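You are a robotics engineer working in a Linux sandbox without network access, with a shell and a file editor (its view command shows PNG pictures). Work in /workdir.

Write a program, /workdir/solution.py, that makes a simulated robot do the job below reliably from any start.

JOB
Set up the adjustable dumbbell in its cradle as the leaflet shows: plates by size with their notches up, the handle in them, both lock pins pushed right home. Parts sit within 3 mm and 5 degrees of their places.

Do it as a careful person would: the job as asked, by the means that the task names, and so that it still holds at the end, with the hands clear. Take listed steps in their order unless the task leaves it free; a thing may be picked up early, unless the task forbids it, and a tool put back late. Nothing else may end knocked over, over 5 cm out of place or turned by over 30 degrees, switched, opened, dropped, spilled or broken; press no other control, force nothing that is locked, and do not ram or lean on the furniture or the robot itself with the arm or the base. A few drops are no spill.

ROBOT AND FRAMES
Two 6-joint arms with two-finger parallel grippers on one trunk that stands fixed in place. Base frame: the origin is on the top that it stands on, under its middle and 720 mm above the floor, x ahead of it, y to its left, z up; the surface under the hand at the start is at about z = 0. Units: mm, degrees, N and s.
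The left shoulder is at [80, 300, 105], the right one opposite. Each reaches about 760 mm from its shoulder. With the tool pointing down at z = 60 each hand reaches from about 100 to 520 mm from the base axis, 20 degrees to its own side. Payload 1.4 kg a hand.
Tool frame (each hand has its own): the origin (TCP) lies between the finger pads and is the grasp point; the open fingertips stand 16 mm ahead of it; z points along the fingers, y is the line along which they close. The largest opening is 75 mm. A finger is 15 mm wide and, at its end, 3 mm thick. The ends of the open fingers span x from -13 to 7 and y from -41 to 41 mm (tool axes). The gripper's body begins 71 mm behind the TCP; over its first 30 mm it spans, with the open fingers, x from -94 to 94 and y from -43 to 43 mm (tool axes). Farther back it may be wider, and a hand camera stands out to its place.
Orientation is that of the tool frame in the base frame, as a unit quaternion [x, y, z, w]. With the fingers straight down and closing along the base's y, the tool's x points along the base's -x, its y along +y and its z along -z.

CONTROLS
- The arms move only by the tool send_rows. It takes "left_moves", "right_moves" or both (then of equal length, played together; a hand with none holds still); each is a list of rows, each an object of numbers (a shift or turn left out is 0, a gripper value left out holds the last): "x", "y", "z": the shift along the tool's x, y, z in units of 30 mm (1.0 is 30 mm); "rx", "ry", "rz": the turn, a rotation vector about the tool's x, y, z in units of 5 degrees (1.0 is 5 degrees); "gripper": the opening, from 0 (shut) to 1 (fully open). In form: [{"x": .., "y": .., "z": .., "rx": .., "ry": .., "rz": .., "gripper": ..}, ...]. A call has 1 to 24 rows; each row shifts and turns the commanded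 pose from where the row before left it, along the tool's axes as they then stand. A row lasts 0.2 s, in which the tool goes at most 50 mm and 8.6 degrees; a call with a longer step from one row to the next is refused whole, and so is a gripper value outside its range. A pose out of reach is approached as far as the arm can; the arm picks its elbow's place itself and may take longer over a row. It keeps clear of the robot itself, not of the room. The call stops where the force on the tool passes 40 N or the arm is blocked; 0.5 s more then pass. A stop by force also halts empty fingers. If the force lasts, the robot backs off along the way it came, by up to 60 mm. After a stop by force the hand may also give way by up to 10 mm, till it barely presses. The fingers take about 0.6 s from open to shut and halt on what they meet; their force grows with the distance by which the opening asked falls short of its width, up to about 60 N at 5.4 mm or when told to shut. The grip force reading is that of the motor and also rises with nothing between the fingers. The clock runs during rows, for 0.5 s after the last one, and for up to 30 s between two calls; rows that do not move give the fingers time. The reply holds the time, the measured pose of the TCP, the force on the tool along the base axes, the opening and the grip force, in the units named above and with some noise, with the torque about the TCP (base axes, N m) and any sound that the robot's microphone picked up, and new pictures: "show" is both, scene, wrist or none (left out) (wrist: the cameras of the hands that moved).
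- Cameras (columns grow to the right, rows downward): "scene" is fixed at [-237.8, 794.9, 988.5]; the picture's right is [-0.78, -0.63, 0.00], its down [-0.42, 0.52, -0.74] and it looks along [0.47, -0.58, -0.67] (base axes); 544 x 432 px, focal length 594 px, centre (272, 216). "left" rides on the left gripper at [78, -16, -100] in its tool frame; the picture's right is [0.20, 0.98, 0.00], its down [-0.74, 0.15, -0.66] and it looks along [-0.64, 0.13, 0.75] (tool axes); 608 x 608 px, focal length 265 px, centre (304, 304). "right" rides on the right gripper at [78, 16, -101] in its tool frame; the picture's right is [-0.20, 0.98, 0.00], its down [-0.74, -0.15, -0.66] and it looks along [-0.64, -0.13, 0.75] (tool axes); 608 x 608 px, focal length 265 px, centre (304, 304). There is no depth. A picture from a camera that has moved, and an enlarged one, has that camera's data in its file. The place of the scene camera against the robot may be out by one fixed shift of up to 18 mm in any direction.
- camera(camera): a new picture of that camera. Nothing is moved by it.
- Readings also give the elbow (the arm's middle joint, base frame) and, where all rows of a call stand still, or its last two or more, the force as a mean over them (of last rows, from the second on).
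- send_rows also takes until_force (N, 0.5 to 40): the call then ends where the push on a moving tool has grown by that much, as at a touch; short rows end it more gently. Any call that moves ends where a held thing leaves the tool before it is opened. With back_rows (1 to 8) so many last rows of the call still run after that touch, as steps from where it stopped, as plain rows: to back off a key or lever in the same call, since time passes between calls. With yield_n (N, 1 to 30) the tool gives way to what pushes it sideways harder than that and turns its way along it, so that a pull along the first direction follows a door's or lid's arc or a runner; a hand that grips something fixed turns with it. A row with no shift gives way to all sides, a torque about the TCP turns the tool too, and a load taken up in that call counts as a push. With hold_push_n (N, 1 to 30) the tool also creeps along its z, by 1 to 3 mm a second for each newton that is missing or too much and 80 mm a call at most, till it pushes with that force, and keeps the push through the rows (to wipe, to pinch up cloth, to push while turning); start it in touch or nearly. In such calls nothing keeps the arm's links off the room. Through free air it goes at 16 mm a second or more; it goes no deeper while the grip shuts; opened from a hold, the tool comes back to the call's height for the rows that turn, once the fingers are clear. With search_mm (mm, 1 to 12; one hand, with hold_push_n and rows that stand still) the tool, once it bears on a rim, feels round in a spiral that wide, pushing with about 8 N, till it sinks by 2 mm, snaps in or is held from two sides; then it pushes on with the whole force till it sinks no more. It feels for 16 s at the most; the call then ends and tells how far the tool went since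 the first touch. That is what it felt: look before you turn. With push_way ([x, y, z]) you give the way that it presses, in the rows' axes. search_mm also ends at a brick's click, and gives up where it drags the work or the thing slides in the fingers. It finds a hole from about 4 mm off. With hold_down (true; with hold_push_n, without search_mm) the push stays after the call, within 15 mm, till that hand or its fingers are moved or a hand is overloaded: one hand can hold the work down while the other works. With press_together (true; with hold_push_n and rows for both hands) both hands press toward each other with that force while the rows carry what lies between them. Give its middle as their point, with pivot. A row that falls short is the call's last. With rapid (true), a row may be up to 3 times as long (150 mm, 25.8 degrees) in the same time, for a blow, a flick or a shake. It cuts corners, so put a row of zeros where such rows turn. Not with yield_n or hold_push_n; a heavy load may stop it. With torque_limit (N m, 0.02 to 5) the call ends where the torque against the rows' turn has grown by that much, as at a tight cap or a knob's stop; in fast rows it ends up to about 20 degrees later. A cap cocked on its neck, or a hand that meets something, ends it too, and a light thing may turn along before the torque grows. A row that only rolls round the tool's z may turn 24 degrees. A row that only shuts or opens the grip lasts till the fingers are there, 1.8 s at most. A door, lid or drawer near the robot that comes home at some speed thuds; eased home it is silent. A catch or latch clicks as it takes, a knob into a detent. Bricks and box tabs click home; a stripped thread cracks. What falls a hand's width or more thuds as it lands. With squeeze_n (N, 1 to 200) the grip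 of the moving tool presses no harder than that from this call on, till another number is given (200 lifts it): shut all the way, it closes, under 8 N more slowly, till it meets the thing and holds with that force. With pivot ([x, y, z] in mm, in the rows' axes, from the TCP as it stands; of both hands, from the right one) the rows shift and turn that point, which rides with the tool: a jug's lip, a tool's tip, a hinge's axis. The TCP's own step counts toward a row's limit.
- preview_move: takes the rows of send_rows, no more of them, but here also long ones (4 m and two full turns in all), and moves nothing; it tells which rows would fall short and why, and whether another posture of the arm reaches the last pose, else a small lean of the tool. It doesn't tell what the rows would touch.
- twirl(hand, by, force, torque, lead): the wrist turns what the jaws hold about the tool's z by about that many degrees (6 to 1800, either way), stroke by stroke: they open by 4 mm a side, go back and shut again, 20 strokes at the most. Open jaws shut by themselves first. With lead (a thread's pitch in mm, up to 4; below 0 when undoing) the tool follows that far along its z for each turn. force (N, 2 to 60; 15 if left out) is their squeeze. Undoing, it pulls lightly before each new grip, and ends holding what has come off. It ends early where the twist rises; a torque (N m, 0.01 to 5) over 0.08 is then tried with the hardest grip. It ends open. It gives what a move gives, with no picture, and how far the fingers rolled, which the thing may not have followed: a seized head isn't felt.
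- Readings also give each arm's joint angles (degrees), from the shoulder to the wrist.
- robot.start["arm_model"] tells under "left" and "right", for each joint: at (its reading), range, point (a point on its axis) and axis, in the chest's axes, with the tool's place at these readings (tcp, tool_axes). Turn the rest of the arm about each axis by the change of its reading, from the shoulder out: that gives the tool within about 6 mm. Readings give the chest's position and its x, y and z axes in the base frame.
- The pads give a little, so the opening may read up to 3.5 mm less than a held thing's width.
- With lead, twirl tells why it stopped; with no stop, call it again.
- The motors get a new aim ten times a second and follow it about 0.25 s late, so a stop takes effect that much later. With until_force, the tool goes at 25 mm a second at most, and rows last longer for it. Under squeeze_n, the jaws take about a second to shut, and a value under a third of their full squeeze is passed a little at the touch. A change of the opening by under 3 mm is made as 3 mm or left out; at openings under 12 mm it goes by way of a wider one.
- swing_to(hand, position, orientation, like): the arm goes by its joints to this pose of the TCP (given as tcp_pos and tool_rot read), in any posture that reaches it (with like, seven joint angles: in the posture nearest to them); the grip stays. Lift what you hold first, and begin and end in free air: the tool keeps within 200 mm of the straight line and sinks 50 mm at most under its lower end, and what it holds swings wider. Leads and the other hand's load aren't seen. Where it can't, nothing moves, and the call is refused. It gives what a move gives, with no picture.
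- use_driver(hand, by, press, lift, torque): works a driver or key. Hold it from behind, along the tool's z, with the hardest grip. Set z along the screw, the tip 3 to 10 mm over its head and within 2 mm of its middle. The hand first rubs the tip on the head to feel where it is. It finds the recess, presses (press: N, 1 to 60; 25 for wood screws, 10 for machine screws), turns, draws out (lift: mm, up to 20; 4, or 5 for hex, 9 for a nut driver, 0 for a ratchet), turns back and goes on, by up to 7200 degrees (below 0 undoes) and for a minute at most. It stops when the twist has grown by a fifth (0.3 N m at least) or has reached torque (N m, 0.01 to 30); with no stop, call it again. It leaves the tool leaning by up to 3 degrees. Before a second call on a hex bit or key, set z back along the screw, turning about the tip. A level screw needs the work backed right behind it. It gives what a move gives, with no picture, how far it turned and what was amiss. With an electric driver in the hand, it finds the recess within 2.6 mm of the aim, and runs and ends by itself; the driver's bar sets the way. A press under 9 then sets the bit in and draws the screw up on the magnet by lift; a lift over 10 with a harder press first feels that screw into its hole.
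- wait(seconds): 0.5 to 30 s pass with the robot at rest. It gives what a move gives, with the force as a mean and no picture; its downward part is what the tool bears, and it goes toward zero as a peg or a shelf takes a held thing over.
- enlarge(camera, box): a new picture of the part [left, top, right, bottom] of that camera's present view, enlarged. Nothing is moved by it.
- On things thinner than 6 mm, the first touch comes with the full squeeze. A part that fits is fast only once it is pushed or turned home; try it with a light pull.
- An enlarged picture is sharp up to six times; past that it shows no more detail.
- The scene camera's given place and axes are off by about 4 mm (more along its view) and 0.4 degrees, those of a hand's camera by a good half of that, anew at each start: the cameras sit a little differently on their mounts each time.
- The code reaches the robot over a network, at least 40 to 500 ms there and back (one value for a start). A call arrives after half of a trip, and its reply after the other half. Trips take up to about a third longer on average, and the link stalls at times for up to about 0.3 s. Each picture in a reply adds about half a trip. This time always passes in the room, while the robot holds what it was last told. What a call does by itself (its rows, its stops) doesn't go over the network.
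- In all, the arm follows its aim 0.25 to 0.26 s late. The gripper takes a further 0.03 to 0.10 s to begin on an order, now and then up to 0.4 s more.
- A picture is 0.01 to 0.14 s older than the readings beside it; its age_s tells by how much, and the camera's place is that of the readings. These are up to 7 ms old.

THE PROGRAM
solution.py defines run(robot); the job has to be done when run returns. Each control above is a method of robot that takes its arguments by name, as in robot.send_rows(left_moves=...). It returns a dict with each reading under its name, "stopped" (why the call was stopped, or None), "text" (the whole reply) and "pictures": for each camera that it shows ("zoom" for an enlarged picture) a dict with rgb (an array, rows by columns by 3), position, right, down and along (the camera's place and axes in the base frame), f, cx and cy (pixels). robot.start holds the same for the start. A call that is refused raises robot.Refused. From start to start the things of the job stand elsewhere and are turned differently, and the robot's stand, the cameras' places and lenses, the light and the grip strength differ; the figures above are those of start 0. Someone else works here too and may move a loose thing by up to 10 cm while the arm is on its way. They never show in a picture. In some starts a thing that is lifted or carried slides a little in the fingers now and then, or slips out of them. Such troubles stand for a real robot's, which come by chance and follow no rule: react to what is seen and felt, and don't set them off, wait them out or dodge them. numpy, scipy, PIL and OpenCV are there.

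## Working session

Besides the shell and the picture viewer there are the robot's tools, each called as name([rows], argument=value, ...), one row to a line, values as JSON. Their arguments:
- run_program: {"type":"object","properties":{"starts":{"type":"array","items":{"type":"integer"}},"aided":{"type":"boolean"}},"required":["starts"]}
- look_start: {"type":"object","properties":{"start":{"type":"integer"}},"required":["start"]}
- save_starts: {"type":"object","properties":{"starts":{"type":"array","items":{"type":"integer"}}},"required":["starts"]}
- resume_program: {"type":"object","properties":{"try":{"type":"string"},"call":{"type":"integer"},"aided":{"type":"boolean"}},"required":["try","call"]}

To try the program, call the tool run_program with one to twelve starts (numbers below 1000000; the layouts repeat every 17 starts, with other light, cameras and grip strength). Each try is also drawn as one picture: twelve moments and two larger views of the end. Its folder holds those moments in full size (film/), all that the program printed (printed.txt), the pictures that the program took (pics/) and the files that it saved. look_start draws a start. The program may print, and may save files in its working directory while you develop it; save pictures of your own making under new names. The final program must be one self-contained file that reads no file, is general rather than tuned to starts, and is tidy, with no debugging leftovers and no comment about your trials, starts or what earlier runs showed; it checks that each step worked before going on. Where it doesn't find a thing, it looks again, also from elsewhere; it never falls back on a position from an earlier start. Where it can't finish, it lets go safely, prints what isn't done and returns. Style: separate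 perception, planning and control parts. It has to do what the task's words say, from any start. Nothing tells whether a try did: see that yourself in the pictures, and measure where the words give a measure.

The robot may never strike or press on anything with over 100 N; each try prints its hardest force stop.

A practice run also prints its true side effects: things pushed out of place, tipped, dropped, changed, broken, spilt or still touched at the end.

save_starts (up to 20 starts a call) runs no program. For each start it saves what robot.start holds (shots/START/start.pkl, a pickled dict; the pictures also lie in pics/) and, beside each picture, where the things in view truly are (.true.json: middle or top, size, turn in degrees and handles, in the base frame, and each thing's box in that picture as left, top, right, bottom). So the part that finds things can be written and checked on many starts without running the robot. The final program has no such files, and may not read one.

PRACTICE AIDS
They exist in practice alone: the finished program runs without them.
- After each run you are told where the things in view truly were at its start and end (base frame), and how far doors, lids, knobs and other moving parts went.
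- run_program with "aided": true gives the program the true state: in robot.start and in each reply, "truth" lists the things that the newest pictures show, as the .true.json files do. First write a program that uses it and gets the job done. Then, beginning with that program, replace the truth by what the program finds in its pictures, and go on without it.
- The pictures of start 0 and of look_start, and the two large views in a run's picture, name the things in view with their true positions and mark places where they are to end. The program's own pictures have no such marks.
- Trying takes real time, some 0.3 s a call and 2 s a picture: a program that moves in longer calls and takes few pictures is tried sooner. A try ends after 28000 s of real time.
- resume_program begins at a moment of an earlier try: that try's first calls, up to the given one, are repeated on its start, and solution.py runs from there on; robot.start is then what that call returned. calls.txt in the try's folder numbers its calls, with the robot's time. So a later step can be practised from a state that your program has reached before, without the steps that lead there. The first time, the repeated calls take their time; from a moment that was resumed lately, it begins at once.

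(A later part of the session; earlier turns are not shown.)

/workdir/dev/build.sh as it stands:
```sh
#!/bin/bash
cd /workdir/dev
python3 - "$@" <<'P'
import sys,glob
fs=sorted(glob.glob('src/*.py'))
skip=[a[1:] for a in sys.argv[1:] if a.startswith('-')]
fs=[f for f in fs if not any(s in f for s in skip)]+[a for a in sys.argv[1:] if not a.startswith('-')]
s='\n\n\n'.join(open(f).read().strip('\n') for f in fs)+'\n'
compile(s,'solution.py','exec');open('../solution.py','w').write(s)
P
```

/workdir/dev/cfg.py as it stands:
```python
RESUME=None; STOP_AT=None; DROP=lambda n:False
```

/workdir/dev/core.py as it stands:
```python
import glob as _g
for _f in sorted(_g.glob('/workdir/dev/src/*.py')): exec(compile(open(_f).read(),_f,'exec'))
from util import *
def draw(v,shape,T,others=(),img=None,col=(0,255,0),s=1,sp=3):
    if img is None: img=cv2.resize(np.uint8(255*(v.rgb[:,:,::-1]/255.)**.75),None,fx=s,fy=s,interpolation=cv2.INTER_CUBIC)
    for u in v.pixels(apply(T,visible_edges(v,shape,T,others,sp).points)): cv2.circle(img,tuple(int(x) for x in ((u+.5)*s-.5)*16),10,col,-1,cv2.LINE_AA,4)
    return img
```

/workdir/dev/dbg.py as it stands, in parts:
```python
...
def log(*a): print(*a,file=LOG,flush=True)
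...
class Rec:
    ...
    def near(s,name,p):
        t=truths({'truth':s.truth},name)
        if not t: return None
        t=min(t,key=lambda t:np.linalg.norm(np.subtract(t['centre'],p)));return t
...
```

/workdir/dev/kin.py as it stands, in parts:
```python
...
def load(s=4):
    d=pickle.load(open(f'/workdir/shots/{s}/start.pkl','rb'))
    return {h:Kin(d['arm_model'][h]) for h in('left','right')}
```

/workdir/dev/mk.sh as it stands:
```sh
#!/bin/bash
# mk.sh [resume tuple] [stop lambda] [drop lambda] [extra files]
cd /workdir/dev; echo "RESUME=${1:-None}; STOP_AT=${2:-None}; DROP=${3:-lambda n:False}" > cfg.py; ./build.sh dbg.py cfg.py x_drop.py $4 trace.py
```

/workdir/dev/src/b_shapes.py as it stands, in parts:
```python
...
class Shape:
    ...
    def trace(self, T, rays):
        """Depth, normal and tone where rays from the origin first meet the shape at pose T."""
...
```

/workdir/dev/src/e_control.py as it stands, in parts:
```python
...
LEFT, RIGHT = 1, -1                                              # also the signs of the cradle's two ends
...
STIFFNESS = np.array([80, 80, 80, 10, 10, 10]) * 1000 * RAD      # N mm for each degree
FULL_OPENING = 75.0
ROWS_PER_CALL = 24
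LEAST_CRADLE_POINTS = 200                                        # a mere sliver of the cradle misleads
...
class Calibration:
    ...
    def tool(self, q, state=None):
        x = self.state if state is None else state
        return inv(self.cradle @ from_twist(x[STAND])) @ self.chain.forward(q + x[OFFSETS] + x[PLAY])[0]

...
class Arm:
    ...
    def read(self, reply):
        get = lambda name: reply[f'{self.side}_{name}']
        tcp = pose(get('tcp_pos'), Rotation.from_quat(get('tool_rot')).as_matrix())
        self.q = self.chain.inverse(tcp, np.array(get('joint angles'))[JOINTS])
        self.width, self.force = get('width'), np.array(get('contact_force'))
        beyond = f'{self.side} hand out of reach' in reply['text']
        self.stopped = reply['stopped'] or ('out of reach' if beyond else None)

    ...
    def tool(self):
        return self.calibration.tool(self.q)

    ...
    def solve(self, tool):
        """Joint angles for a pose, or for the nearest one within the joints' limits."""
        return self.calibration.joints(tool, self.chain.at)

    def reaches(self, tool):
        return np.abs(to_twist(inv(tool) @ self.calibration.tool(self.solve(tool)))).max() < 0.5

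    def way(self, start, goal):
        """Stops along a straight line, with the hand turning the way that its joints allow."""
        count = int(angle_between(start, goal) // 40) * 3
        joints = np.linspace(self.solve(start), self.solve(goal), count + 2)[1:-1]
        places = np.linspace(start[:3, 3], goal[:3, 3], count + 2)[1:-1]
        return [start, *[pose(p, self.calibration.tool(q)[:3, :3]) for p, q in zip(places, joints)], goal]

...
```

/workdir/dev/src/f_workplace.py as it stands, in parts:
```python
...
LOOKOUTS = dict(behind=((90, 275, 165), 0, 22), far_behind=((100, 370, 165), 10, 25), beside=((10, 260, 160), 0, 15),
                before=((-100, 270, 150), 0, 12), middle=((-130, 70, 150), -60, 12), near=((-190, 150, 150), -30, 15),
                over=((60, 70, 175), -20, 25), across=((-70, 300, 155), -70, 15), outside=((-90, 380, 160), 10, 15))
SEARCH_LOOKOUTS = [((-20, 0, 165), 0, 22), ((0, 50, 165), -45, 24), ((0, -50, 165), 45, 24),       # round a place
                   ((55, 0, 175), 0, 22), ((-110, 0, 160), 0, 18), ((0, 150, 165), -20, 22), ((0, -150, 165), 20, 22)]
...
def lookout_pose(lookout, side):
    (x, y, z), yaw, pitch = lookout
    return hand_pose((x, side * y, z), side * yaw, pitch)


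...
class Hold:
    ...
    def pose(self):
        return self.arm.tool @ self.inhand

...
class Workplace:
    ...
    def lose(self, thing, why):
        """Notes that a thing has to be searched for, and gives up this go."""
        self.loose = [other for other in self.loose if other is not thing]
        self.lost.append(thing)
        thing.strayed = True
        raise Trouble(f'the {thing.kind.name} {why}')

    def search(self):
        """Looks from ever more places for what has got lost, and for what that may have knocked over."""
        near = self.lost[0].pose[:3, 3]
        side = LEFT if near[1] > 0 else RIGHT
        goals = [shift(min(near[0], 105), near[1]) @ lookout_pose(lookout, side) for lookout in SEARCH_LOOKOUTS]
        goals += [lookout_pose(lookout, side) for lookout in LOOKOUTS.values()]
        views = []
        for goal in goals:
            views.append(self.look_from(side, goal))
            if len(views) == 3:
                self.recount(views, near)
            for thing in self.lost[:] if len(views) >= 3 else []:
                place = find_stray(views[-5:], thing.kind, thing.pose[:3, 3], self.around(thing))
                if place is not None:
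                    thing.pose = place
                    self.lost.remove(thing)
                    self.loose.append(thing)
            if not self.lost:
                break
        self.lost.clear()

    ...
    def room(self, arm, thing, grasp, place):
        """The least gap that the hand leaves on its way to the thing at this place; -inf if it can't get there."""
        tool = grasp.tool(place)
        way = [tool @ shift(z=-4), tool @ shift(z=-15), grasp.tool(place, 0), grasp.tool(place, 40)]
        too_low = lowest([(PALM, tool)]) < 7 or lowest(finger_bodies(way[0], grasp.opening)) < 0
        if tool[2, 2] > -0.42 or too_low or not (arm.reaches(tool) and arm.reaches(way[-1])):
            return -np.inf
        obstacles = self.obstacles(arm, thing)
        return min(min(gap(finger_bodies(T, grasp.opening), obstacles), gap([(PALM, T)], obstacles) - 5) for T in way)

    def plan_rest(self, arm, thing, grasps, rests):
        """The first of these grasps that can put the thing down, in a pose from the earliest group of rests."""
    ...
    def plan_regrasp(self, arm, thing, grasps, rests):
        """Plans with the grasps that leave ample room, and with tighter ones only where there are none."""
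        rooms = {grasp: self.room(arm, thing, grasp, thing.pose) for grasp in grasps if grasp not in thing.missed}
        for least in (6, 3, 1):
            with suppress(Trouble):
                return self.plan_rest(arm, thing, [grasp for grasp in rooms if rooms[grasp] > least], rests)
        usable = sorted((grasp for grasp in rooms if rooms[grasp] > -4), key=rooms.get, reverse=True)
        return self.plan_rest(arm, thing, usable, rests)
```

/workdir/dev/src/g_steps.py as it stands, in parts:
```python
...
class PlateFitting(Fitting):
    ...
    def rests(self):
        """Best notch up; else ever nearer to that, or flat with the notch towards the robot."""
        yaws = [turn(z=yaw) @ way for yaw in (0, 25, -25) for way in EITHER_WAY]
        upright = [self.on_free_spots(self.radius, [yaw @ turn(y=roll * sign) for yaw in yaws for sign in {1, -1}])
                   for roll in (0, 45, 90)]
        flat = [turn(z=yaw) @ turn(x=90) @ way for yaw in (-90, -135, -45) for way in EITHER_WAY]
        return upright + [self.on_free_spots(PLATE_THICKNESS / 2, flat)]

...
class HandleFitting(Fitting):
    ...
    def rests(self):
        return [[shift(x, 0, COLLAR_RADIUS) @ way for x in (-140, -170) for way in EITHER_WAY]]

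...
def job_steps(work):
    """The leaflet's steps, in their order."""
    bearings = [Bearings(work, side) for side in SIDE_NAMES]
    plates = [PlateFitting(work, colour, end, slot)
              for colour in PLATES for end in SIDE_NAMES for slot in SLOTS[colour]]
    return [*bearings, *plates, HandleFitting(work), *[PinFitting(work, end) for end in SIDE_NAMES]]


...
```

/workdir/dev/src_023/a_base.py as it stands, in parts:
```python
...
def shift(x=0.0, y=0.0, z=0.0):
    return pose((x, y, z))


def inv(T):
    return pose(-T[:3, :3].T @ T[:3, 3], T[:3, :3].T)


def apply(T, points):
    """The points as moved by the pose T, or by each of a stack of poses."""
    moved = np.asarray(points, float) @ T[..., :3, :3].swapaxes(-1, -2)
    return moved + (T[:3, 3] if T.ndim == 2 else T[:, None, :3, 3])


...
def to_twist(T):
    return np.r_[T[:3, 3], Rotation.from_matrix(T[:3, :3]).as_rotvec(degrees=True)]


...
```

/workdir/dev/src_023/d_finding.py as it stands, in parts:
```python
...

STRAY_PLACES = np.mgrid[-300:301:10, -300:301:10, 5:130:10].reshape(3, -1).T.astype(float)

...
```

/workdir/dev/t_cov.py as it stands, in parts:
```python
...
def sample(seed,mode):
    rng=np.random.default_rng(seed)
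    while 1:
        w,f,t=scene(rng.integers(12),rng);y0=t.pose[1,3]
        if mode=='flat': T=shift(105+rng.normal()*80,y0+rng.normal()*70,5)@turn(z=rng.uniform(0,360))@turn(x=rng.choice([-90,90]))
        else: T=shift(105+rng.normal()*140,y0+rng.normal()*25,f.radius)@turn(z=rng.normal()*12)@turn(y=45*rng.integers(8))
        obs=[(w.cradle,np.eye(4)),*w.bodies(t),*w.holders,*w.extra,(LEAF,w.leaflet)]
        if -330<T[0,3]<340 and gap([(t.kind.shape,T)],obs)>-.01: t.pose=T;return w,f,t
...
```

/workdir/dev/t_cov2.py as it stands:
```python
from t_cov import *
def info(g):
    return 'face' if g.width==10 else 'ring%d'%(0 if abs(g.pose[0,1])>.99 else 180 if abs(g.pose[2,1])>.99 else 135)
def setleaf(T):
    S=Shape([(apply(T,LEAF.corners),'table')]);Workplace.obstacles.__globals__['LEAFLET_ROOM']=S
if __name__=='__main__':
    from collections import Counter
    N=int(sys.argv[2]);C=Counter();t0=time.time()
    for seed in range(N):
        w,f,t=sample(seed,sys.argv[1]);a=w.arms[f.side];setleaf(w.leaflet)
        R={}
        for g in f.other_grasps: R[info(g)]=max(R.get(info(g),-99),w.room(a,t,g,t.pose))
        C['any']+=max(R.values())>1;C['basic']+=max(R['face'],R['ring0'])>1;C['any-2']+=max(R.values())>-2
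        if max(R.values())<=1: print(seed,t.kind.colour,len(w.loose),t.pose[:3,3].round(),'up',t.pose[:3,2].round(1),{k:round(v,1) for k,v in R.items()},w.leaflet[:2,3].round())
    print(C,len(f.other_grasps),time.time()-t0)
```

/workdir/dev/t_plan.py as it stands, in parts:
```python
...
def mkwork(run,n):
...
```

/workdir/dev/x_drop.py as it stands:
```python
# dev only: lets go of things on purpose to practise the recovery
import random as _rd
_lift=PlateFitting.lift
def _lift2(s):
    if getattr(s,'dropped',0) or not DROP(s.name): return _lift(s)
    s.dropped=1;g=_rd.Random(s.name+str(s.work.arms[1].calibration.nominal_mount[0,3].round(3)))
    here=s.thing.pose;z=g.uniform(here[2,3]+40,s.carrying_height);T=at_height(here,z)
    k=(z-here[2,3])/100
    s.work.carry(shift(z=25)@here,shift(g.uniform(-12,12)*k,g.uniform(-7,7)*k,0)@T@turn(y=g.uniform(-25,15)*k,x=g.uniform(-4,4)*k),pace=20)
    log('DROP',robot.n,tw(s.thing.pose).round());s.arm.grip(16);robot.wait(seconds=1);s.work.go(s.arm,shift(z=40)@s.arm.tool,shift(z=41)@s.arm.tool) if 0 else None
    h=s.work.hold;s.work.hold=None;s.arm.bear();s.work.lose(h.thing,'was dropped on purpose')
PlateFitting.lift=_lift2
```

```bash
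cd /workdir/dev && export OMP_NUM_THREADS=1 && cat > /tmp/t.py <<'P'
import sys;sys.path.insert(0,'/workdir/dev')
from t_cov2 import *
for seed in (3,27,29,37):
    w,f,t=sample(seed,'up');a=w.arms[f.side];setleaf(w.leaflet)
    print(seed,t.pose[:3,3].round(),'base frame',apply(inv(a.calibration.base),t.pose[:3,3]).round())
    n=0
    for g in f.other_grasps:
        T=g.tool(t.pose)
        if T[2,2]<-.42 and n<8 and g.opening==27:
            q=a.solve(T);e=to_twist(inv(T)@a.calibration.tool(q))
            if np.abs(e).max()<12: n+=1;print('  z',T[:3,2].round(2),'x',T[:3,0].round(2),q.round(),e.round(1),a.reaches(g.tool(t.pose,40)))
print(a.chain.limits,a.chain.points.round(),a.chain.axes.round(2),a.chain.at)
P
python3 -W ignore /tmp/t.py
```

```text
3 [-178.  326.   52.] base frame [166. 310.  53.]
  z [-0.56  0.1  -0.82] x [-0.81  0.15  0.57] [  4.   9. 115.  84.  93.  -2.] [-0.2  0.   0.3 -0.7 -5.  -0. ] False
  z [ 0.63 -0.12 -0.77] x [-0.75  0.14 -0.64] [-56. -68. 144.  84.  60. -58.] [-0.2 -0.1  0.3 -2.7  5.2  0.3] False
  z [ 0.75 -0.14 -0.64] x [ 0.63 -0.12  0.77] [-144.   -7.  155.   84.   74.   16.] [-0.6 -0.4  0.6 -5.4  5.5  1.9] False
  z [-0.34  0.06 -0.94] x [-0.92  0.17  0.34] [  3.  -1. 119.  80.  92.  -4.] [-0. -0. -0.  0.  0.  0.] False
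  z [ 0.89 -0.16 -0.42] x [ 0.42 -0.08  0.91] [-144.   16.  154.   71.   75.   12.] [ 0.1 -0.4  0.2 -8.4 -0.8  2.2] False
  z [ 0.42 -0.08 -0.91] x [-0.89  0.16 -0.42] [-25. -61. 142.  76.  76. -30.] [ 0.  0.  0.  0.  0. -0.] False
  z [ 0.89 -0.16 -0.42] x [ 0.42 -0.08  0.91] [-144.    7.  156.   79.   73.   12.] [ 0.1 -0.4  0.2 -6.9 -0.6  1.8] False
  z [-0.09  0.02 -1.  ] x [-0.98  0.18  0.09] [  2. -16. 126.  73.  90.  -6.] [ 0. -0.  0.  0.  0.  0.] False
27 [-198. -370.   52.] base frame [ 145. -385.   53.]
  z [ 0.17  0.01 -0.98] x [-0.98 -0.05 -0.17] [-41. -35. 132.  74.  85. -48.] [-0.  0.  0. -0. -0.  0.] False
  z [-0.57 -0.03 -0.82] x [-0.82 -0.04  0.57] [-16.  11. 116.  84. 104. -21.] [-0.  -0.   0.1  0.4 -0.8  0. ] False
  z [-0.17 -0.01 -0.98] x [ 0.98  0.05 -0.17] [-55. -39. 134.  84.  97. 114.] [ 0.1  0.3  0.3 -1.6  5.3 -2.6] False
  z [-0.09 -0.   -1.  ] x [-0.99 -0.05  0.09] [-29. -22. 127.  77.  95. -37.] [ 0.  0.  0. -0. -0. -0.] False
  z [ 0.09  0.   -1.  ] x [0.99 0.05 0.09] [-74. -42. 136.  83.  88.  99.] [ 0.  0.  0. -0.  0.  0.] False
  z [ 0.42  0.02 -0.91] x [-0.91 -0.05 -0.42] [-61. -44. 136.  74.  70. -66.] [-0.  0. -0. -0.  0. -0.] False
  z [-0.34 -0.02 -0.94] x [-0.94 -0.05  0.34] [-20.  -3. 121.  78. 100. -26.] [ 0. -0.  0.  0.  0.  0.] False
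  z [ 0.91  0.05 -0.42] x [0.42 0.02 0.91] [-144.   21.  145.   72.   63.   11.] [ 0. -0.  0. -0. -0. -0.] False
29 [-200. -303.   46.] base frame [ 143. -318.   47.]
  z [ 0.17  0.04 -0.98] x [-0.95 -0.24 -0.17] [ -9. -44. 138.  75.  88. -28.] [-0. -0. -0. -0. -0. -0.] False
  z [ 0.56  0.14 -0.82] x [0.79 0.2  0.57] [-140.  -16.  151.   84.   78.   13.] [-1.   0.4  1.   2.6  8.5 -2.1] False
  z [ 0.62  0.16 -0.77] x [-0.74 -0.19 -0.64] [-58. -66. 145.  84.  67. -70.] [-0.1 -0.1  5.8  5.  11.7  1.8] False
  z [-0.08 -0.02 -1.  ] x [-0.97 -0.24  0.09] [ -1. -28. 133.  77.  94. -20.] [-0.  0.  0. -0.  0.  0.] False
  z [ 0.74  0.19 -0.64] x [0.62 0.16 0.77] [-144.   -8.  151.   82.   78.    9.] [ 0.   0.1  0.   1.8 -0.3 -0.5] False
  z [ 0.41  0.1  -0.91] x [-0.88 -0.22 -0.42] [-30. -58. 141.  77.  75. -47.] [-0.  0. -0. -0. -0. -0.] False
  z [ 0.88  0.22 -0.42] x [0.41 0.1  0.91] [-144.   21.  149.   71.   78.    4.] [ 0.   0.3  0.1  4.9 -0.4 -1.3] False
  z [ 0.41  0.1  -0.91] x [-0.88 -0.22 -0.42] [-51. -60. 143.  84.  70. -68.] [-0. -0. -0.  0. -0. -0.] False
37 [-253.  256.   40.] base frame [ 91. 239.  41.]
  z [ 0.17  0.02 -0.98] x [-0.98 -0.13 -0.17] [ 54. -50. 142.  81.  98.  64.] [-0. -0. -0.  0.  0. -0.] False
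  z [-0.57 -0.07 -0.82] x [-0.81 -0.1   0.57] [ 12.  -1. 135.  78.  78.  19.] [0. 0. 0. 0. 0. 0.] False
  z [ 0.57  0.07 -0.82] x [0.81 0.1  0.57] [147. -12. 143.  79. 104. -19.] [ 0.  0.  0.  0.  0. -0.] False
  z [-0.17 -0.02 -0.98] x [ 0.98  0.13 -0.17] [ 91. -52. 143.  84.  87. -73.] [-0.2  1.2  1.  -3.   6.7 -5.5] False
  z [-0.09 -0.01 -1.  ] x [-0.99 -0.13  0.09] [ 30. -38. 141.  79.  86.  40.] [ 0. -0.  0. -0.  0.  0.] False
  z [-0.76 -0.1  -0.64] x [-0.64 -0.08  0.77] [ 10.  15. 131.  81.  76.  14.] [ 0.  0.  0. -0.  0.  0.] False
  z [ 0.76  0.1  -0.64] x [0.64 0.08 0.77] [151.   6. 142.  78. 106. -12.] [ 0.  0.  0.  0.  0. -0.] False
  z [ 0.09  0.01 -1.  ] x [0.99 0.13 0.09] [112. -47. 143.  84.  94. -56.] [-0.1  0.3  0.3 -0.1  0.4 -1.5] False
[[-148.  173.]
 [ -88.  118.]
 [   2.  175.]
 [ -88.   88.]
 [   2.  178.]
 [-118.  118.]] [[ 60. 300.  64.]
 [ 80. 300. 105.]
 [193. 299. 344.]
 [445. 296. 353.]
 [483. 296. 278.]
 [443. 296. 244.]] [[ 0.    0.   -1.  ]
 [ 0.01  1.    0.  ]
 [ 0.01  1.    0.  ]
 [ 0.01  1.    0.  ]
 [ 1.   -0.01 -0.02]
 [ 0.02  0.01  1.  ]] [ 0.52 25.28 76.41 79.19 89.49  0.64]
```

```bash
cd /workdir/dev && export OMP_NUM_THREADS=1 && python3 - <<'P'
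s=open('src/e_control.py').read()
s=s.replace('''    def reaches(self, tool):
        return np.abs(to_twist(inv(tool) @ self.calibration.tool(self.solve(tool)))).max() < 0.5
''','''    def reaches(self, tool, lean=0.5):
        """Whether the tool gets there, leaning by no more than this, and without a stretched elbow."""
        q = self.solve(tool)
        miss = np.abs(to_twist(inv(tool) @ self.calibration.tool(q)))
        return miss[:3].max() < lean / 3 + 0.3 and miss[3:].max() < lean and q[ELBOW] > LEAST_ELBOW
''')
open('/tmp/e.py','w').write(s)
P
grep -n "stray\|plan\|TROUBLE\|DROP" ../runs/027_start31[45]/log.txt | cut -c1-220 | head -40; python3 -W ignore show.py 027_start316 3 0.8 "(0,0,608,608)" $(python3 -W ignore -c "
import pickle
tr=pickle.load(open('../runs/027_start316/trace.pkl','rb'));print(*[v[0] for v in tr['views']][-6:])")
```

```text
../runs/027_start314/log.txt:45:DROP 31 [106. 177. 144.  -4.   6.  -1.]
../runs/027_start314/log.txt:47:TROUBLE 33 the red plate was dropped on purpose
../runs/027_start314/log.txt:77: stray 39 red plate 3 None
../runs/027_start314/log.txt:88: stray 41 red plate 4 None
../runs/027_start314/log.txt:100: stray 43 red plate 5 None
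../runs/027_start314/log.txt:111: stray 45 red plate 5 None
../runs/027_start314/log.txt:122:TROUBLE 47 the left arm did not get there (out of reach)
../runs/027_start314/log.txt:149: stray 53 red plate 3 None
../runs/027_start314/log.txt:160: stray 55 red plate 4 None
../runs/027_start314/log.txt:172: stray 57 red plate 5 None
../runs/027_start314/log.txt:183: stray 59 red plate 5 None
../runs/027_start314/log.txt:194:TROUBLE 60 the left arm did not get there (stopped in row 21 (left hand): the force on the tool passed its limit at 50 N (the readings are from after the stop) (forearm on the other arm);
../runs/027_start314/log.txt:206:TROUBLE 61 the left arm did not get there (stopped in row 3 (left hand): the arm was blocked (forearm on the other arm); the commanded pose is now the measured one)
../runs/027_start314/log.txt:218:TROUBLE 62 the left arm did not get there (out of reach)
../runs/027_start314/log.txt:230:TROUBLE 63 the left arm did not get there (out of reach)
../runs/027_start314/log.txt:242:TROUBLE 64 the left arm did not get there (out of reach)
../runs/027_start314/log.txt:254:TROUBLE 65 the left arm did not get there (out of reach)
../runs/027_start314/log.txt:267:TROUBLE 66 the left arm did not get there (out of reach)
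../runs/027_start314/log.txt:279:TROUBLE 67 the left arm did not get there (out of reach)
../runs/027_start314/log.txt:291:TROUBLE 68 the left arm did not get there (out of reach)
../runs/027_start314/log.txt:303:TROUBLE 69 the left arm did not get there (out of reach)
../runs/027_start314/log.txt:315:TROUBLE 70 the left arm did not get there (out of reach)
../runs/027_start314/log.txt:327:TROUBLE 71 the left arm did not get there (out of reach)
../runs/027_start314/log.txt:339:TROUBLE 72 the left arm did not get there (out of reach)
../runs/027_start314/log.txt:351:TROUBLE 73 the left arm did not get there (out of reach)
../runs/027_start315/log.txt:45:DROP 31 [112. 177. 129.   0.  -7.  -0.]
../runs/027_start315/log.txt:47:TROUBLE 33 the red plate was dropped on purpose
../runs/027_start315/log.txt:71: stray 39 red plate 3 (array([ 325.9,  224.7,   41.2,    5. , -175.4,    0.5]), 'normal', array([-0.06,  1.  , -0.  ]), 'up', array([-0.08, -0.01, -1.  ]), 'true-est [-3.9  0.3 -1.2] y-89.
../runs/027_start315/log.txt:75: stray 39 blue plate 3 (array([110.2, 382.1,  46.4,   4.7,  -0.4,   0.7]), 'normal', array([-0.01,  1.  ,  0.08]), 'up', array([-0.01, -0.08,  1.  ]), 'true-est [ -5.2 -12.1   4.6] y-90.0 
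../runs/027_start315/log.txt:76:TROUBLE 39 there is no way to take the red plate and put it down
../runs/027_start315/log.txt:78:TROUBLE 39 there is no way to take the red plate and put it down
../runs/027_start315/log.txt:80:TROUBLE 39 there is no way to take the red plate and put it down
../runs/027_start315/log.txt:82:TROUBLE 39 there is no way to take the red plate and put it down
../runs/027_start315/log.txt:84:TROUBLE 39 there is no way to take the red plate and put it down
../runs/027_start315/log.txt:86:TROUBLE 39 there is no way to take the red plate and put it down
../runs/027_start315/log.txt:88:TROUBLE 39 there is no way to take the red plate and put it down
```

View /tmp/a.png

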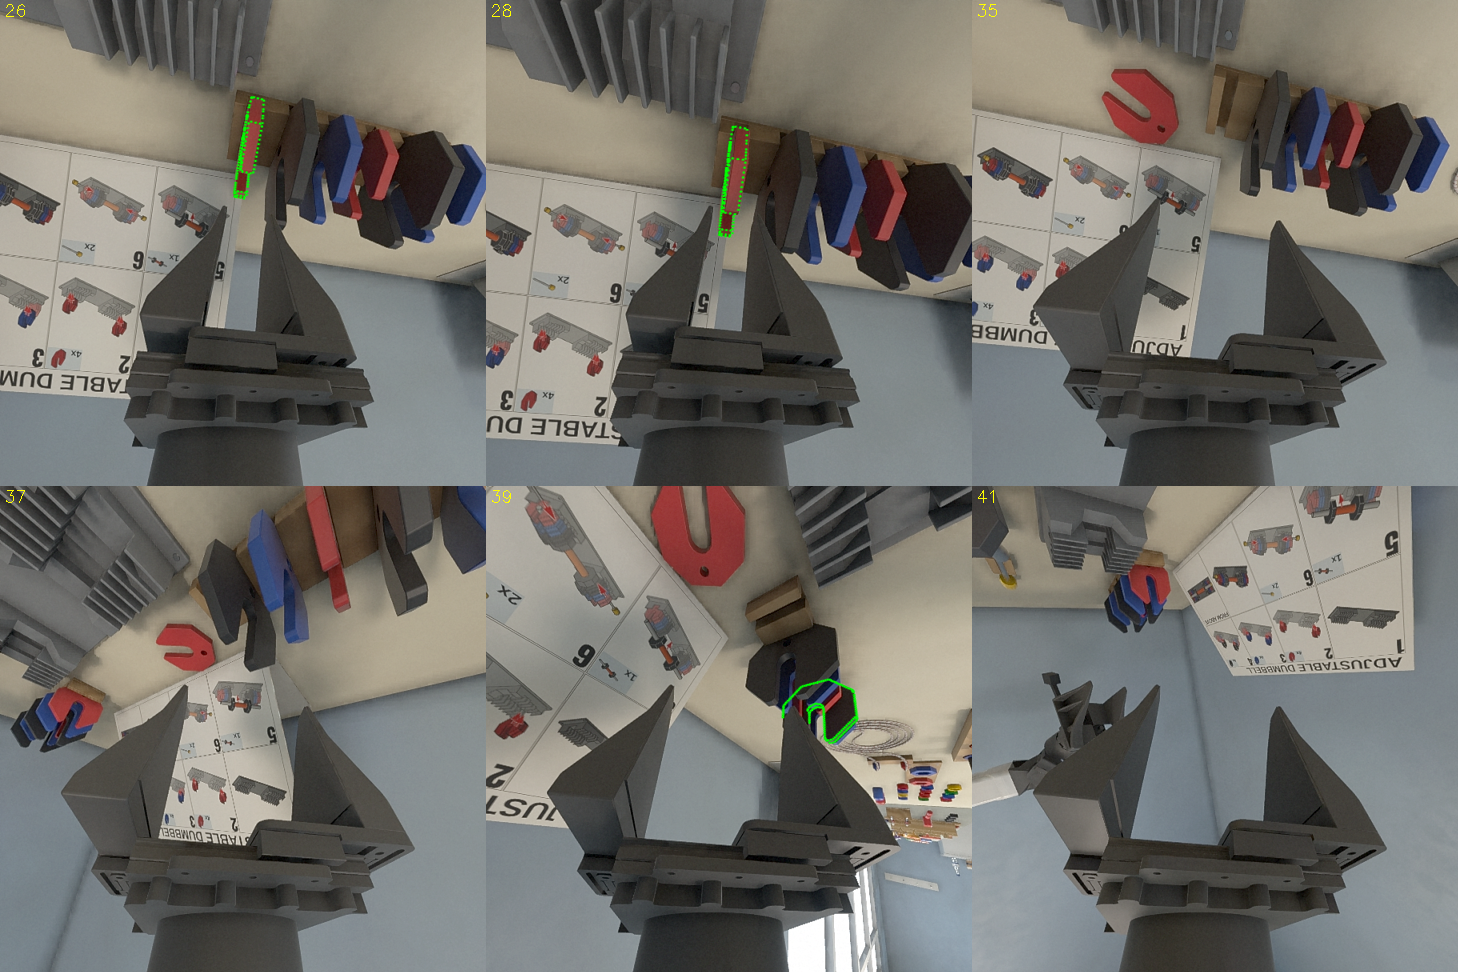

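```bash
cd /workdir/dev && export OMP_NUM_THREADS=1 && cp /tmp/e.py src/e_control.py && python3 - <<'P'
s=open('src/e_control.py').read()
s=s.replace('''FULL_OPENING = 75.0
''','''ELBOW, LEAST_ELBOW = 2, 15.0
FULL_OPENING = 75.0
''')
open('src/e_control.py','w').write(s)
s=open('src/f_workplace.py').read()
s=s.replace("arm.reaches(way[-1]))","arm.reaches(way[-1], 10))")
open('src/f_workplace.py','w').write(s)
s=open('t_cov2.py').read()
s=s.replace("a=w.arms[f.side];setleaf(w.leaflet)","a=w.arms[f.side];int(sys.argv[3]) and setleaf(w.leaflet)")
open('t_cov2.py','w').write(s)
P
python3 -W ignore t_cov2.py flat 60 0 > /tmp/f.txt & python3 -W ignore t_cov2.py up 60 0 > /tmp/u.txt; wait; cat /tmp/f.txt /tmp/u.txt | sed 's/np.float64//g'; python3 -W ignore t_cov2.py up 60 1| sed 's/np.float64//g'; cat ../shots/1/pics/*scene*.true.json 2>/dev/null | head -c 1500
```

```text
13 black 2 [ 251. -254.    5.] up [-0.5 -0.8  0. ] {'face': -99, 'ring0': (-24.7), 'ring135': (-38.0)} [176.  45.]
15 blue 5 [ 185. -269.    5.] up [-0.8 -0.5  0. ] {'face': -99, 'ring0': (-14.5), 'ring135': (-13.6)} [195.  23.]
17 black 3 [249. 316.   5.] up [ 0.8 -0.5  0. ] {'face': -99, 'ring0': (-4.0), 'ring135': -99} [195.  -3.]
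19 blue 5 [ 231. -348.    5.] up [ 0.7 -0.7  0. ] {'face': -99, 'ring0': (-6.1), 'ring135': (-3.7)} [179. -70.]
21 black 1 [ 212. -270.    5.] up [-0.5  0.9  0. ] {'face': -99, 'ring0': (-15.9), 'ring135': (-20.2)} [174.   7.]
27 blue 5 [ 210. -309.    5.] up [ 0.9 -0.4  0. ] {'face': -99, 'ring0': (-0.3), 'ring135': (-7.3)} [176.  -6.]
32 black 2 [ 239. -223.    5.] up [0.9 0.5 0. ] {'face': -99, 'ring0': (-34.9), 'ring135': (-43.5)} [188.  48.]
33 red 11 [181. 300.   5.] up [ 1.  -0.3  0. ] {'face': -99, 'ring0': (-11.9), 'ring135': (-9.0)} [194. -37.]
40 blue 7 [239. 409.   5.] up [0.5 0.8 0. ] {'face': -99, 'ring0': (-13.3), 'ring135': -99} [191. -53.]
46 red 10 [ 199. -257.    5.] up [-1.   0.2  0. ] {'face': -99, 'ring0': (-15.9), 'ring135': (-20.0)} [193.   4.]
59 black 3 [210. 296.   5.] up [ 0.6 -0.8  0. ] {'face': -99, 'ring0': (-2.7), 'ring135': (-13.7)} [185.  27.]
Counter({'any-2': np.int64(50), 'any': np.int64(49), 'basic': np.int64(47)}) 228 64.35637211799622
0 black 2 [ 288. -232.   52.] up [-0.7  0.1 -0.7] {'face': (-25.2), 'ring0': -99, 'ring135': -99} [191.  41.]
26 red 9 [ 229. -284.   40.] up [ 1.  -0.2  0. ] {'face': (-1.5), 'ring0': -99, 'ring135': -99} [189.  43.]
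29 blue 5 [-200. -303.   46.] up [0.7 0.2 0.7] {'face': -99, 'ring0': -99, 'ring135': -99} [177.   9.]
32 black 2 [ 340. -244.   52.] up [ 0.6 -0.3  0.7] {'face': (-62.2), 'ring0': -99, 'ring135': (-57.6)} [188.  48.]
33 red 11 [239. 296.  40.] up [ 0. -0. -1.] {'face': (-2.2), 'ring0': -99, 'ring135': -99} [194. -37.]
37 red 11 [-253.  256.   40.] up [-0.7 -0.1 -0.7] {'face': -99, 'ring0': -99, 'ring135': -99} [181. -18.]
50 blue 6 [-323. -238.   46.] up [0. 0. 1.] {'face': -99, 'ring0': -99, 'ring135': -99} [189. -67.]
Counter({'any-2': np.int64(54), 'any': np.int64(53), 'basic': np.int64(53)}) 228 46.2555947303772
29 blue 5 [-200. -303.   46.] up [0.7 0.2 0.7] {'face': -99, 'ring0': -99, 'ring135': -99} [177.   9.]
32 black 2 [ 340. -244.   52.] up [ 0.6 -0.3  0.7] {'face': (-2.7), 'ring0': -99, 'ring135': (0.1)} [188.  48.]
37 red 11 [-253.  256.   40.] up [-0.7 -0.1 -0.7] {'face': -99, 'ring0': -99, 'ring135': -99} [181. -18.]
50 blue 6 [-323. -238.   46.] up [0. 0. 1.] {'face': -99, 'ring0': -99, 'ring135': -99} [189. -67.]
Counter({'any-2': np.int64(57), 'any': np.int64(56), 'basic': np.int64(56)}) 228 46.16263723373413
{"time_s": 0.0, "things": [{"name": "large weight plate", "centre": [455.0, 312.0, 57.0], "size": [10.0, 104.0, 104.0], "yaw": -90.0, "tilt": 0, "foot_top_z": [5.0, 109.0], "box": [186, 241, 208, 266]}, {"name": "large weight plate", "centre": [455.0, 198.0, 57.0], "size": [10.0, 104.0, 104.0], "yaw": -90.0, "tilt": 0, "foot_top_z": [5.0, 109.0], "box": [211, 232, 231, 250]}, {"name": "medium weight plate", "centre": [455.0, 350.0, 51.0], "size": [10.0, 92.0, 92.0], "yaw": -90.0, "tilt": 0, "foot_top_z": [5.0, 97.0], "box": [179, 247, 199, 271]}, {"name": "medium weight plate", "centre": [455.0, 236.0, 51.0], "size": [10.0, 92.0, 92.0], "yaw": -90.0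, "tilt": 0, "foot_top_z": [5.0, 97.0], "box": [203, 232, 222, 255]}, {"name": "small weight plate", "centre": [455.0, 160.0, 45.0], "size": [10.0, 80.0, 80.0], "yaw": -90.0, "tilt": 0, "foot_top_z": [5.0, 85.0], "box": [223, 225, 236, 245]}, {"name": "small weight plate", "centre": [455.0, 274.0, 45.0], "size": [10.0, 80.0, 80.0], "yaw": -90.0, "tilt": 0, "foot_top_z": [5.0, 85.0], "box": [201, 239, 214, 260]}, {"name": "lock pin", "centre": [230.0, 268.0, 12.0], "size": [24.0, 24.0, 118.0], "yaw": -1.0, "tilt": 90, "foot_top_z": [0.0, 24.0], "box": [235, 279, 259, 298]}, {"name": "large weight plate", "centre": [455.0, -390.0, 57.0], "size": [10.0, 104.0, 104.0], "yaw": -90.0, "tilt": 0, "foot_top_z": [5.0, 109.0], "box": [311, 161, 332, 183]}, {"name": "large weight plate", "centre": [455.0, -276.0, 57.0], "size": [10.0, 104.0, 
```

```bash
cd /workdir/dev && sed -n '112,121p;184,232p' ../runs/027_start314/log.txt | grep -v "^left_\|^right_\|^time\|orient" | cut -c1-330; grep -l "is not where it was" ../runs/*/log.txt; grep -h "TROUBLE" ../runs/02[3-6]*/log.txt | cut -d' ' -f3- | cut -c1-100 | sort | uniq -c
```

```text
  go 47 l [ 99.  25. 180.] err [ 17.4 -12.9   7.5   6.5 -10.9 -35.6] F [-0.8  0.7 -0.3] w 74.9 STOPPED out of reach q [ 41.  52.  16.  84. 108.  21.]
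  go 60 l [ 99.  25. 180.] err [-12.  -58.8 -81.3  56.3 -32.5 -26.1] F [ 0.4 -0.9  0.1] w 74.9 STOPPED stopped in row 21 (left hand): the force on the tool passed its limit at 50 N (the readings are from after the stop) (forearm on the other arm); the commanded pose is now the measured one q [ 61.  64.  36.  72. 167.  34.]
TROUBLE 60 the left arm did not get there (stopped in row 21 (left hand): the force on the tool passed its limit at 50 N (the readings are from after the stop) (forearm on the other arm); the commanded pose is now the measured one)
== seat a red plate in slot 6 of the left end call 60 t 160.8 real 163
  go 61 l [ 87. -34. 221.] err [   1.4    0.4 -119.4   -1.4   -0.7    0.4] F [-0.3 -0.5  1.5] w 74.9 STOPPED stopped in row 3 (left hand): the arm was blocked (forearm on the other arm); the commanded pose is now the measured one q [ 60.  63.  36.  71. 167.  35.]
TROUBLE 61 the left arm did not get there (stopped in row 3 (left hand): the arm was blocked (forearm on the other arm); the commanded pose is now the measured one)
== seat a red plate in slot 6 of the left end call 61 t 162.1 real 163
  go 62 l [ 89. -33. 222.] err [  -0.6    0.4 -117.9    0.1    0.    -0. ] F [-0.6  1.7 -0.6] w 74.9 STOPPED out of reach q [ 61.  63.  36.  72. 167.  35.]
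TROUBLE 62 the left arm did not get there (out of reach)
== seat a red plate in slot 6 of the left end call 62 t 163.3 real 164
  go 63 l [ 88. -33. 222.] err [   0.1   -0.1 -117.9    0.     0.     0. ] F [-0.4  1.4  0.7] w 74.9 STOPPED out of reach q [ 61.  63.  35.  72. 167.  35.]
TROUBLE 63 the left arm did not get there (out of reach)
== seat a red plate in slot 6 of the left end call 63 t 164.4 real 165
  go 64 l [ 88. -33. 222.] err [   0.     0.  -117.9    0.     0.     0. ] F [ 0.   1.7 -0.2] w 74.9 STOPPED out of reach q [ 61.  63.  35.  72. 167.  35.]
../runs/014_start1/log.txt
../runs/017_start3/log.txt
../runs/027_start318/log.txt
      3 the black plate slipped out of the fingers
      1 the blue plate slipped out of the fingers
      1 the handle slipped out of the fingers
      8 the lock pin does not sit right
```

```bash
cd /workdir/dev && export OMP_NUM_THREADS=1 && cat > t_real.py <<'P'
from t_cov2 import *
def case(run):
    st=pickle.load(open(f'../runs/{run}/trace.pkl','rb'))['states']
    for n in sorted(st,reverse=True):
        d=pickle.loads(st[n][1])
        if 'abandon' not in st[n][0] and st[n][0]!='clear' and d['thing'] is not None: break
    w=mkwork(run,n);al=w.loose+w.lost;t=al[d['thing']]
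    f=[s for s in job_steps(w) if s.name==st[n][0]][0];f.thing=t
    return n,w,f,t
if __name__=='__main__':
  for run in sys.argv[1:]:
    n,w,f,t=case(run);a=w.arms[f.side];t0=time.time()
    R={}
    for g in f.other_grasps: R[info(g)]=max(R.get(info(g),-99),float(w.room(a,t,g,t.pose)))
    print(run,n,t.kind.colour,t.pose[:3,3].round(),'n',t.pose[:3,1].round(2),'up',t.pose[:3,2].round(1),{k:round(v,1) for k,v in R.items()},[(x.kind.colour,x.pose[:3,3].round().tolist()) for x in w.loose if x.strayed and x is not t])
    try: g,rest=w.plan_regrasp(a,t,f.other_grasps,f.rests());print('    ',info(g),round(w.room(a,t,g,t.pose),1),to_twist(rest).round(),round(time.time()-t0))
    except Trouble as e: print('    ',e,time.time()-t0)
P
python3 -W ignore t_real.py 027_start31{1,2,3,5,6,7,8}
```

```text
027_start311 33 red [118. 186. 148.] n [0.01 1.   0.05] up [-0.4 -0.   0.9] {'face': 10.0, 'ring0': 10.0, 'ring135': -99} []
     face 10.0 [-10. 265.  40.   0.   0.   0.] 1
027_start312 33 red [ 97. 178. 111.] n [ 0.02  1.   -0.03] up [-0.2  0.   1. ] {'face': 10.0, 'ring0': 10.0, 'ring135': -99} []
     face 10.0 [-10. 265.  40.   0.   0.   0.] 1
027_start313 33 red [ 99. 182.  80.] n [0.   1.   0.01] up [-0. -0.  1.] {'face': 10.0, 'ring0': 0.8, 'ring135': -99} []
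     face 10.0 [-10. 265.  40.   0.   0.   0.] 1
027_start315 33 red [112. 177. 129.] n [0.01 1.   0.01] up [-0.1 -0.   1. ] {'face': 10.0, 'ring0': 10.0, 'ring135': -99} []
     face 10.0 [-10. 265.  40.   0.   0.   0.] 1
027_start316 33 red [105. 182. 136.] n [0.01 1.   0.04] up [-0.3 -0.   0.9] {'face': 10.0, 'ring0': 10.0, 'ring135': -99} []
     face 10.0 [-10. 265.  40.   0.   0.   0.] 1
027_start317 41 red [105. 186. 156.] n [ 0.02  1.   -0.01] up [-0.1  0.   1. ] {'face': 10.0, 'ring0': 10.0, 'ring135': -99} []
     face 10.0 [-10. 265.  40.   0.   0.   0.] 1
027_start318 335 blue [  98. -332.  131.] n [0.   1.   0.01] up [-0.2 -0.   1. ] {'face': 10.0, 'ring0': 10.0, 'ring135': -99} []
     face 10.0 [ -10. -265.   46.    0.    0.    0.] 1
```

```bash
cd /workdir/dev && export OMP_NUM_THREADS=1 && python3 - <<'P'
s=open('t_real.py').read()
s=s.replace("w=mkwork(run,n);al=w.loose+w.lost;t=al[d['thing']]","w=mkwork(run,max(st));kind=d['loose'][d['thing']][0];t=[x for x in w.loose if x.strayed and x.kind.name==kind][0]")
open('t_real.py','w').write(s)
P
python3 -W ignore t_real.py 027_start31{1,2,3,5,6,7,8}
```

```text
027_start311 33 red [141. 133.  17.] n [-0.07  0.28 -0.96] up [ 0.  -1.  -0.3] {'face': -99, 'ring0': 10.0, 'ring135': 2.2} []
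     ring0 8.5 [-130.  160.    5.  -42. -101.  101.] 0
027_start312 33 red [166. 198.  38.] n [-0.25  0.85 -0.46] up [ 1.   0.3 -0. ] {'face': -4.6, 'ring0': -99, 'ring135': -99} []
     there is no way to take the red plate and put it down 0.9455137252807617
027_start313 33 red [109. 197.  56.] n [-0.02  0.9  -0.43] up [0.2 0.4 0.9] {'face': -4.5, 'ring0': -99, 'ring135': 1.0} []
     ring135 1.0 [ -10.  265.   40.   60.   13. -144.] 1
027_start315 33 red [326. 225.  41.] n [-0.06  1.   -0.  ] up [-0.1 -0.  -1. ] {'face': -62.9, 'ring0': -99, 'ring135': -99} [('blue', [110.0, 382.0, 46.0])]
     there is no way to take the red plate and put it down 0.8860914707183838
027_start316 33 red [138.  87.   6.] n [-0.01  0.03 -1.  ] up [-0.5 -0.8 -0. ] {'face': -99, 'ring0': 10.0, 'ring135': 10.0} []
     ring0 8.7 [-10. 265.   5. -69. -69.  69.] 1
027_start317 41 red [149. 108.   5.] n [-0.01  0.   -1.  ] up [ 0.8  0.6 -0. ] {'face': -99, 'ring0': 2.1, 'ring135': -14.6} []
     ring0 2.1 [-20. 330.   5. -85. -35.  35.] 1
027_start318 335 blue [ 169. -316.   18.] n [0.27 0.01 0.96] up [ 0.3  1.  -0.1] {'face': -99, 'ring0': 2.8, 'ring135': 4.3} []
     ring135 4.3 [ -10. -265.   46.   69.   -0.  166.] 1
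```

```bash
cd /workdir/dev && cat > t_moved.py <<'P'
import pickle,glob,numpy as np,sys
for f in sorted(glob.glob('../runs/0*/calls.pkl')):
    try: calls,st=pickle.load(open(f,'rb'))
    except Exception: continue
    if not st.get('truth') or len(calls)<100: continue
    g=lambda t:t['things'] if isinstance(t,dict) else t
    first={};out=[]
    base=g(st['truth']);last=None;opened=True
    P={}
    for n,name,k,o,_ in calls:
        t=o.get('truth')
        if not t: continue
        for x in g(t):
            nm=x['name']
            if 'plate' in nm: continue
            key=nm+('L' if x['centre'][1]>-70 else 'R' if 'pin' in nm else '') if 'pin' in nm else nm
            c=np.array(x['centre'])
            if key in P and np.linalg.norm(P[key]-c)>4 and abs(P[key][2]-c[2])<1 and key not in first and [y['name'] for y in g(t)].count(nm)<=(2 if 'pin' in nm else 1): out.append((n,key,P[key],c));first[key]=1
            if key in P and abs(P[key][2]-c[2])>3: first[key]=1
            P[key]=c
    print(f.split('/')[2],len(calls),out)
P
python3 t_moved.py | cut -c1-400
```

```text
Traceback (most recent call last):
  File "/workdir/dev/t_moved.py", line 10, in <module>
    for n,name,k,o,_ in calls:
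        ^^^^^^^^^^^^
ValueError: too many values to unpack (expected 5)
```

```bash
cd /workdir/dev && sed -i 's/for n,name,k,o,_ in calls:/for n,name,k,o,*_ in calls:/' t_moved.py && python3 t_moved.py | cut -c1-400
```

```text
008_start11 236 []
008_start4 234 []
013_start4 100 []
014_start1 160 []
017_start28 149 []
017_start3 473 []
018_start28 166 []
018_start5 181 [(48, 'steel handle weight', array([230., 540.,  50.]), array([230., 495.,  50.]))]
019_start101 478 []
019_start102 170 []
019_start103 407 []
019_start104 158 []
019_start105 411 []
019_start106 351 []
019_start107 116 []
019_start108 104 []
019_start109 430 []
019_start110 162 []
019_start111 424 []
019_start112 412 []
020_start104 434 []
020_start108 582 [(361, 'steel handle weight', array([230., 495.,  50.]), array([230., 540.,  50.]))]
024_start202 452 []
024_start203 442 []
024_start205 423 []
024_start206 637 []
026_start301 458 []
026_start302 430 []
026_start303 441 []
026_start304 425 []
026_start305 453 []
026_start306 464 []
026_start307 566 []
026_start308 464 []
027_start318 343 [(112, 'dumbbell leaflet', array([629., -20., 133.]), array([642., -17., 133.]))]
```

```bash
cd /workdir/dev && awk '{n=$2} /^  go|^  grip|DROP|TROUBLE|^ plan|^ stray|^==/' ../runs/027_start318/log.txt | awk '$2>=100 && $2<=116 || /^ plan/' | cut -c1-200 | head -30
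```

```text
 plan 4 grasp [ 26.  13.  17.  94. -94.  49.] 28.0 tool [-18. 233.  20. -10. 145.   1.] rest [-10. 265.  40.   0.   0.  25.]
  go 101 l [-29. 181. 236.] err [-1.9  1.1  4.1 -0.1 -0.8  0.1] F [-0.2 -0.9 -0.2] w 74.8 
  go 103 r [  84. -275.  180.] err [ 0.5 -1.5 -1.   0.1 -0.2  0.3] F [-0.5 -0.8 -0.8] w 75.0 
  go 105 r [  82. -179.  143.] err [-1.6 -1.  -1.4 -0.   0.2 -0.5] F [0.8 0.9 1.3] w 27.4 
  go 107 r [  82. -179.  106.] err [ 0.2  0.4 -0.5  0.1  0.1  0.2] F [-0.5 -0.4  0.1] w 27.4 
  go 109 r [  82. -180.   86.] err [ 0.5 -0.8 -0.1  0.1  0.4  0.1] F [0.3 1.2 0.1] w 27.4 
  grip 110 0 9.8 
  go 111 r [  85. -183.  162.] err [-0.5  0.5  0.3 -0.2 -0.1  0.1] F [-1.8 -1.4 -4.7] w 9.8 
DROP 111 [ 111. -183.  122.   -1.   -2.    1.]
  grip 112 16 15.7 
TROUBLE 113 the red plate was dropped on purpose
  go 114 r [  79. -183.  180.] err [ 1.   0.7  0.6  0.5 -0.5 -0.2] F [-1.  -0.3 -1.3] w 75.0 
  go 116 r [ 100. -238.  180.] err [-0.1  1.1  0.5 -0.2  0.2 -0.1] F [-1.3  0.2 -0.7] w 75.0 
 plan 1 grasp [-26.  13.  13.  84. -84.  59.] 28.0 tool [ 147. -100.   19.    0.  161.   -1.] rest [ -10. -265.    5.   69.  -69.  -69.]
 plan 4 grasp [-26. -13.  17. -94. -94. -49.] 28.0 tool [ -25. -288.   18.    0.  145.    0.] rest [ -10. -265.   40.    0.    0.  -25.]
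 plan 5 grasp [ 26. -13.  17. -94. -94. -49.] 28.0 tool [ -63. -296.   20.    4.  145.    1.] rest [ -10. -265.   40.    0.    0.  -25.]
 plan 3 grasp [-26. -13.  13. -84. -84. -59.] 28.0 tool [ -62. -346.   16.    5.  160.   -1.] rest [ -10. -265.    5.  -69.  -69.   69.]
 plan 4 grasp [-26. -13.  17. -94. -94. -49.] 28.0 tool [ -25. -292.   18.    0.  145.    0.] rest [ -10. -265.   40.    0.    0.  -25.]
```

```bash
cd /workdir/dev && export OMP_NUM_THREADS=1 && python3 - <<'P'
s=open('src/f_workplace.py').read()
old=s[s.index("        near = self.lost[0].pose[:3, 3]\n"):s.index("        views = []\n")]
new='''        near = self.lost[0].pose[:3, 3]
        side = LEFT if near[1] > 0 else RIGHT
        round_it = shift(np.clip(near[0], -60, 105), side * np.clip(side * near[1], 100, 400))
        goals = [round_it @ lookout_pose(lookout, side) for lookout in SEARCH_LOOKOUTS]
        goals += [lookout_pose(lookout, side) for lookout in LOOKOUTS.values()]
        goals = [goal for goal in goals if side * goal[1, 3] > 45 and self.arms[side].reaches(goal, 3)]
'''
s=s.replace(old,new)
old=s[s.index("        usable = sorted((grasp"):]
new='''        with suppress(Trouble):       # slim fingers that brush a neighbour only shift it a little
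            tight = [grasp for grasp in rooms if -8 < rooms[grasp] <= 1]
            return self.plan_rest(arm, thing, sorted(tight, key=rooms.get, reverse=True), rests)
        self.lose(thing, 'lies where the hand has no room')
'''
s=s.replace(old,new)
open('src/f_workplace.py','w').write(s)
s=open('src/d_finding.py').read()
s=s.replace("np.mgrid[-300:301:10, -300:301:10, 5:130:10]","np.mgrid[-400:301:10, -300:301:10, 5:130:10]")
open('src/d_finding.py','w').write(s)
P
cat > /tmp/t.py <<'P'
import sys;sys.path.insert(0,'/workdir/dev')
from t_plan import *
for run in ('027_start314','027_start316','027_start311','027_start312','027_start318'):
    w=mkwork(run,39)
    for side in (1,-1):
        a=w.arms[side];print(run,side,a.calibration.base[:3,3].round(),[n for n,l in LOOKOUTS.items() if not a.reaches(lookout_pose(l,side),3)],[[int(a.reaches(shift(105,side*y)@lookout_pose(l,side),3)) for l in SEARCH_LOOKOUTS] for y in (100,180,370)])
P
python3 -W ignore /tmp/t.py
```

```text
027_start314 1 [-351.   21.   -1.] [] [[1, 1, 0, 0, 1, 1, 0], [1, 1, 0, 1, 1, 1, 0], [1, 1, 1, 1, 1, 1, 1]]
027_start314 -1 [-366.   18.   -1.] ['across'] [[1, 1, 0, 0, 1, 1, 0], [1, 1, 0, 1, 1, 1, 0], [1, 0, 1, 1, 1, 0, 1]]
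027_start316 1 [-346.   17.   -2.] [] [[1, 1, 0, 0, 1, 1, 0], [1, 1, 0, 1, 1, 1, 0], [1, 1, 1, 1, 1, 1, 1]]
027_start316 -1 [-341.   16.   -1.] [] [[1, 1, 0, 1, 1, 1, 0], [1, 1, 1, 1, 1, 1, 0], [1, 1, 1, 1, 1, 1, 1]]
027_start311 1 [-345.   18.   -1.] [] [[1, 1, 0, 0, 1, 1, 0], [1, 1, 0, 1, 1, 1, 0], [1, 1, 1, 1, 1, 1, 1]]
027_start311 -1 [-362.   17.   -1.] ['across'] [[1, 1, 0, 0, 1, 1, 0], [1, 1, 0, 1, 1, 1, 0], [1, 0, 1, 1, 1, 0, 1]]
027_start312 1 [-343.   23.   -2.] [] [[1, 1, 0, 0, 1, 1, 0], [1, 1, 0, 1, 1, 1, 0], [1, 1, 1, 1, 1, 1, 1]]
027_start312 -1 [-354.   18.   -1.] [] [[1, 1, 0, 0, 1, 1, 0], [1, 1, 0, 1, 1, 1, 0], [1, 1, 1, 1, 1, 0, 1]]
027_start318 1 [-344.   20.   -1.] [] [[1, 1, 0, 0, 1, 1, 0], [1, 1, 0, 1, 1, 1, 0], [1, 1, 1, 1, 1, 1, 1]]
027_start318 -1 [-342.   19.   -2.] [] [[1, 1, 0, 1, 1, 1, 0], [1, 1, 1, 1, 1, 1, 0], [1, 1, 1, 1, 1, 1, 1]]
```

```bash
cd /workdir/dev && ./mk.sh && cat > summ.sh <<'P'
#!/bin/bash
for d in ../runs/$1_*; do echo "$(basename $d): $(grep -h '^END' $d/log.txt) | $(grep -h TROUBLE $d/log.txt | cut -c9-70 | head -${2:-6} | tr '\n' ';') $(grep -c Traceback $d/log.txt | grep -v '^0')"; done
P
chmod +x summ.sh
```

```text
(no output)
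```

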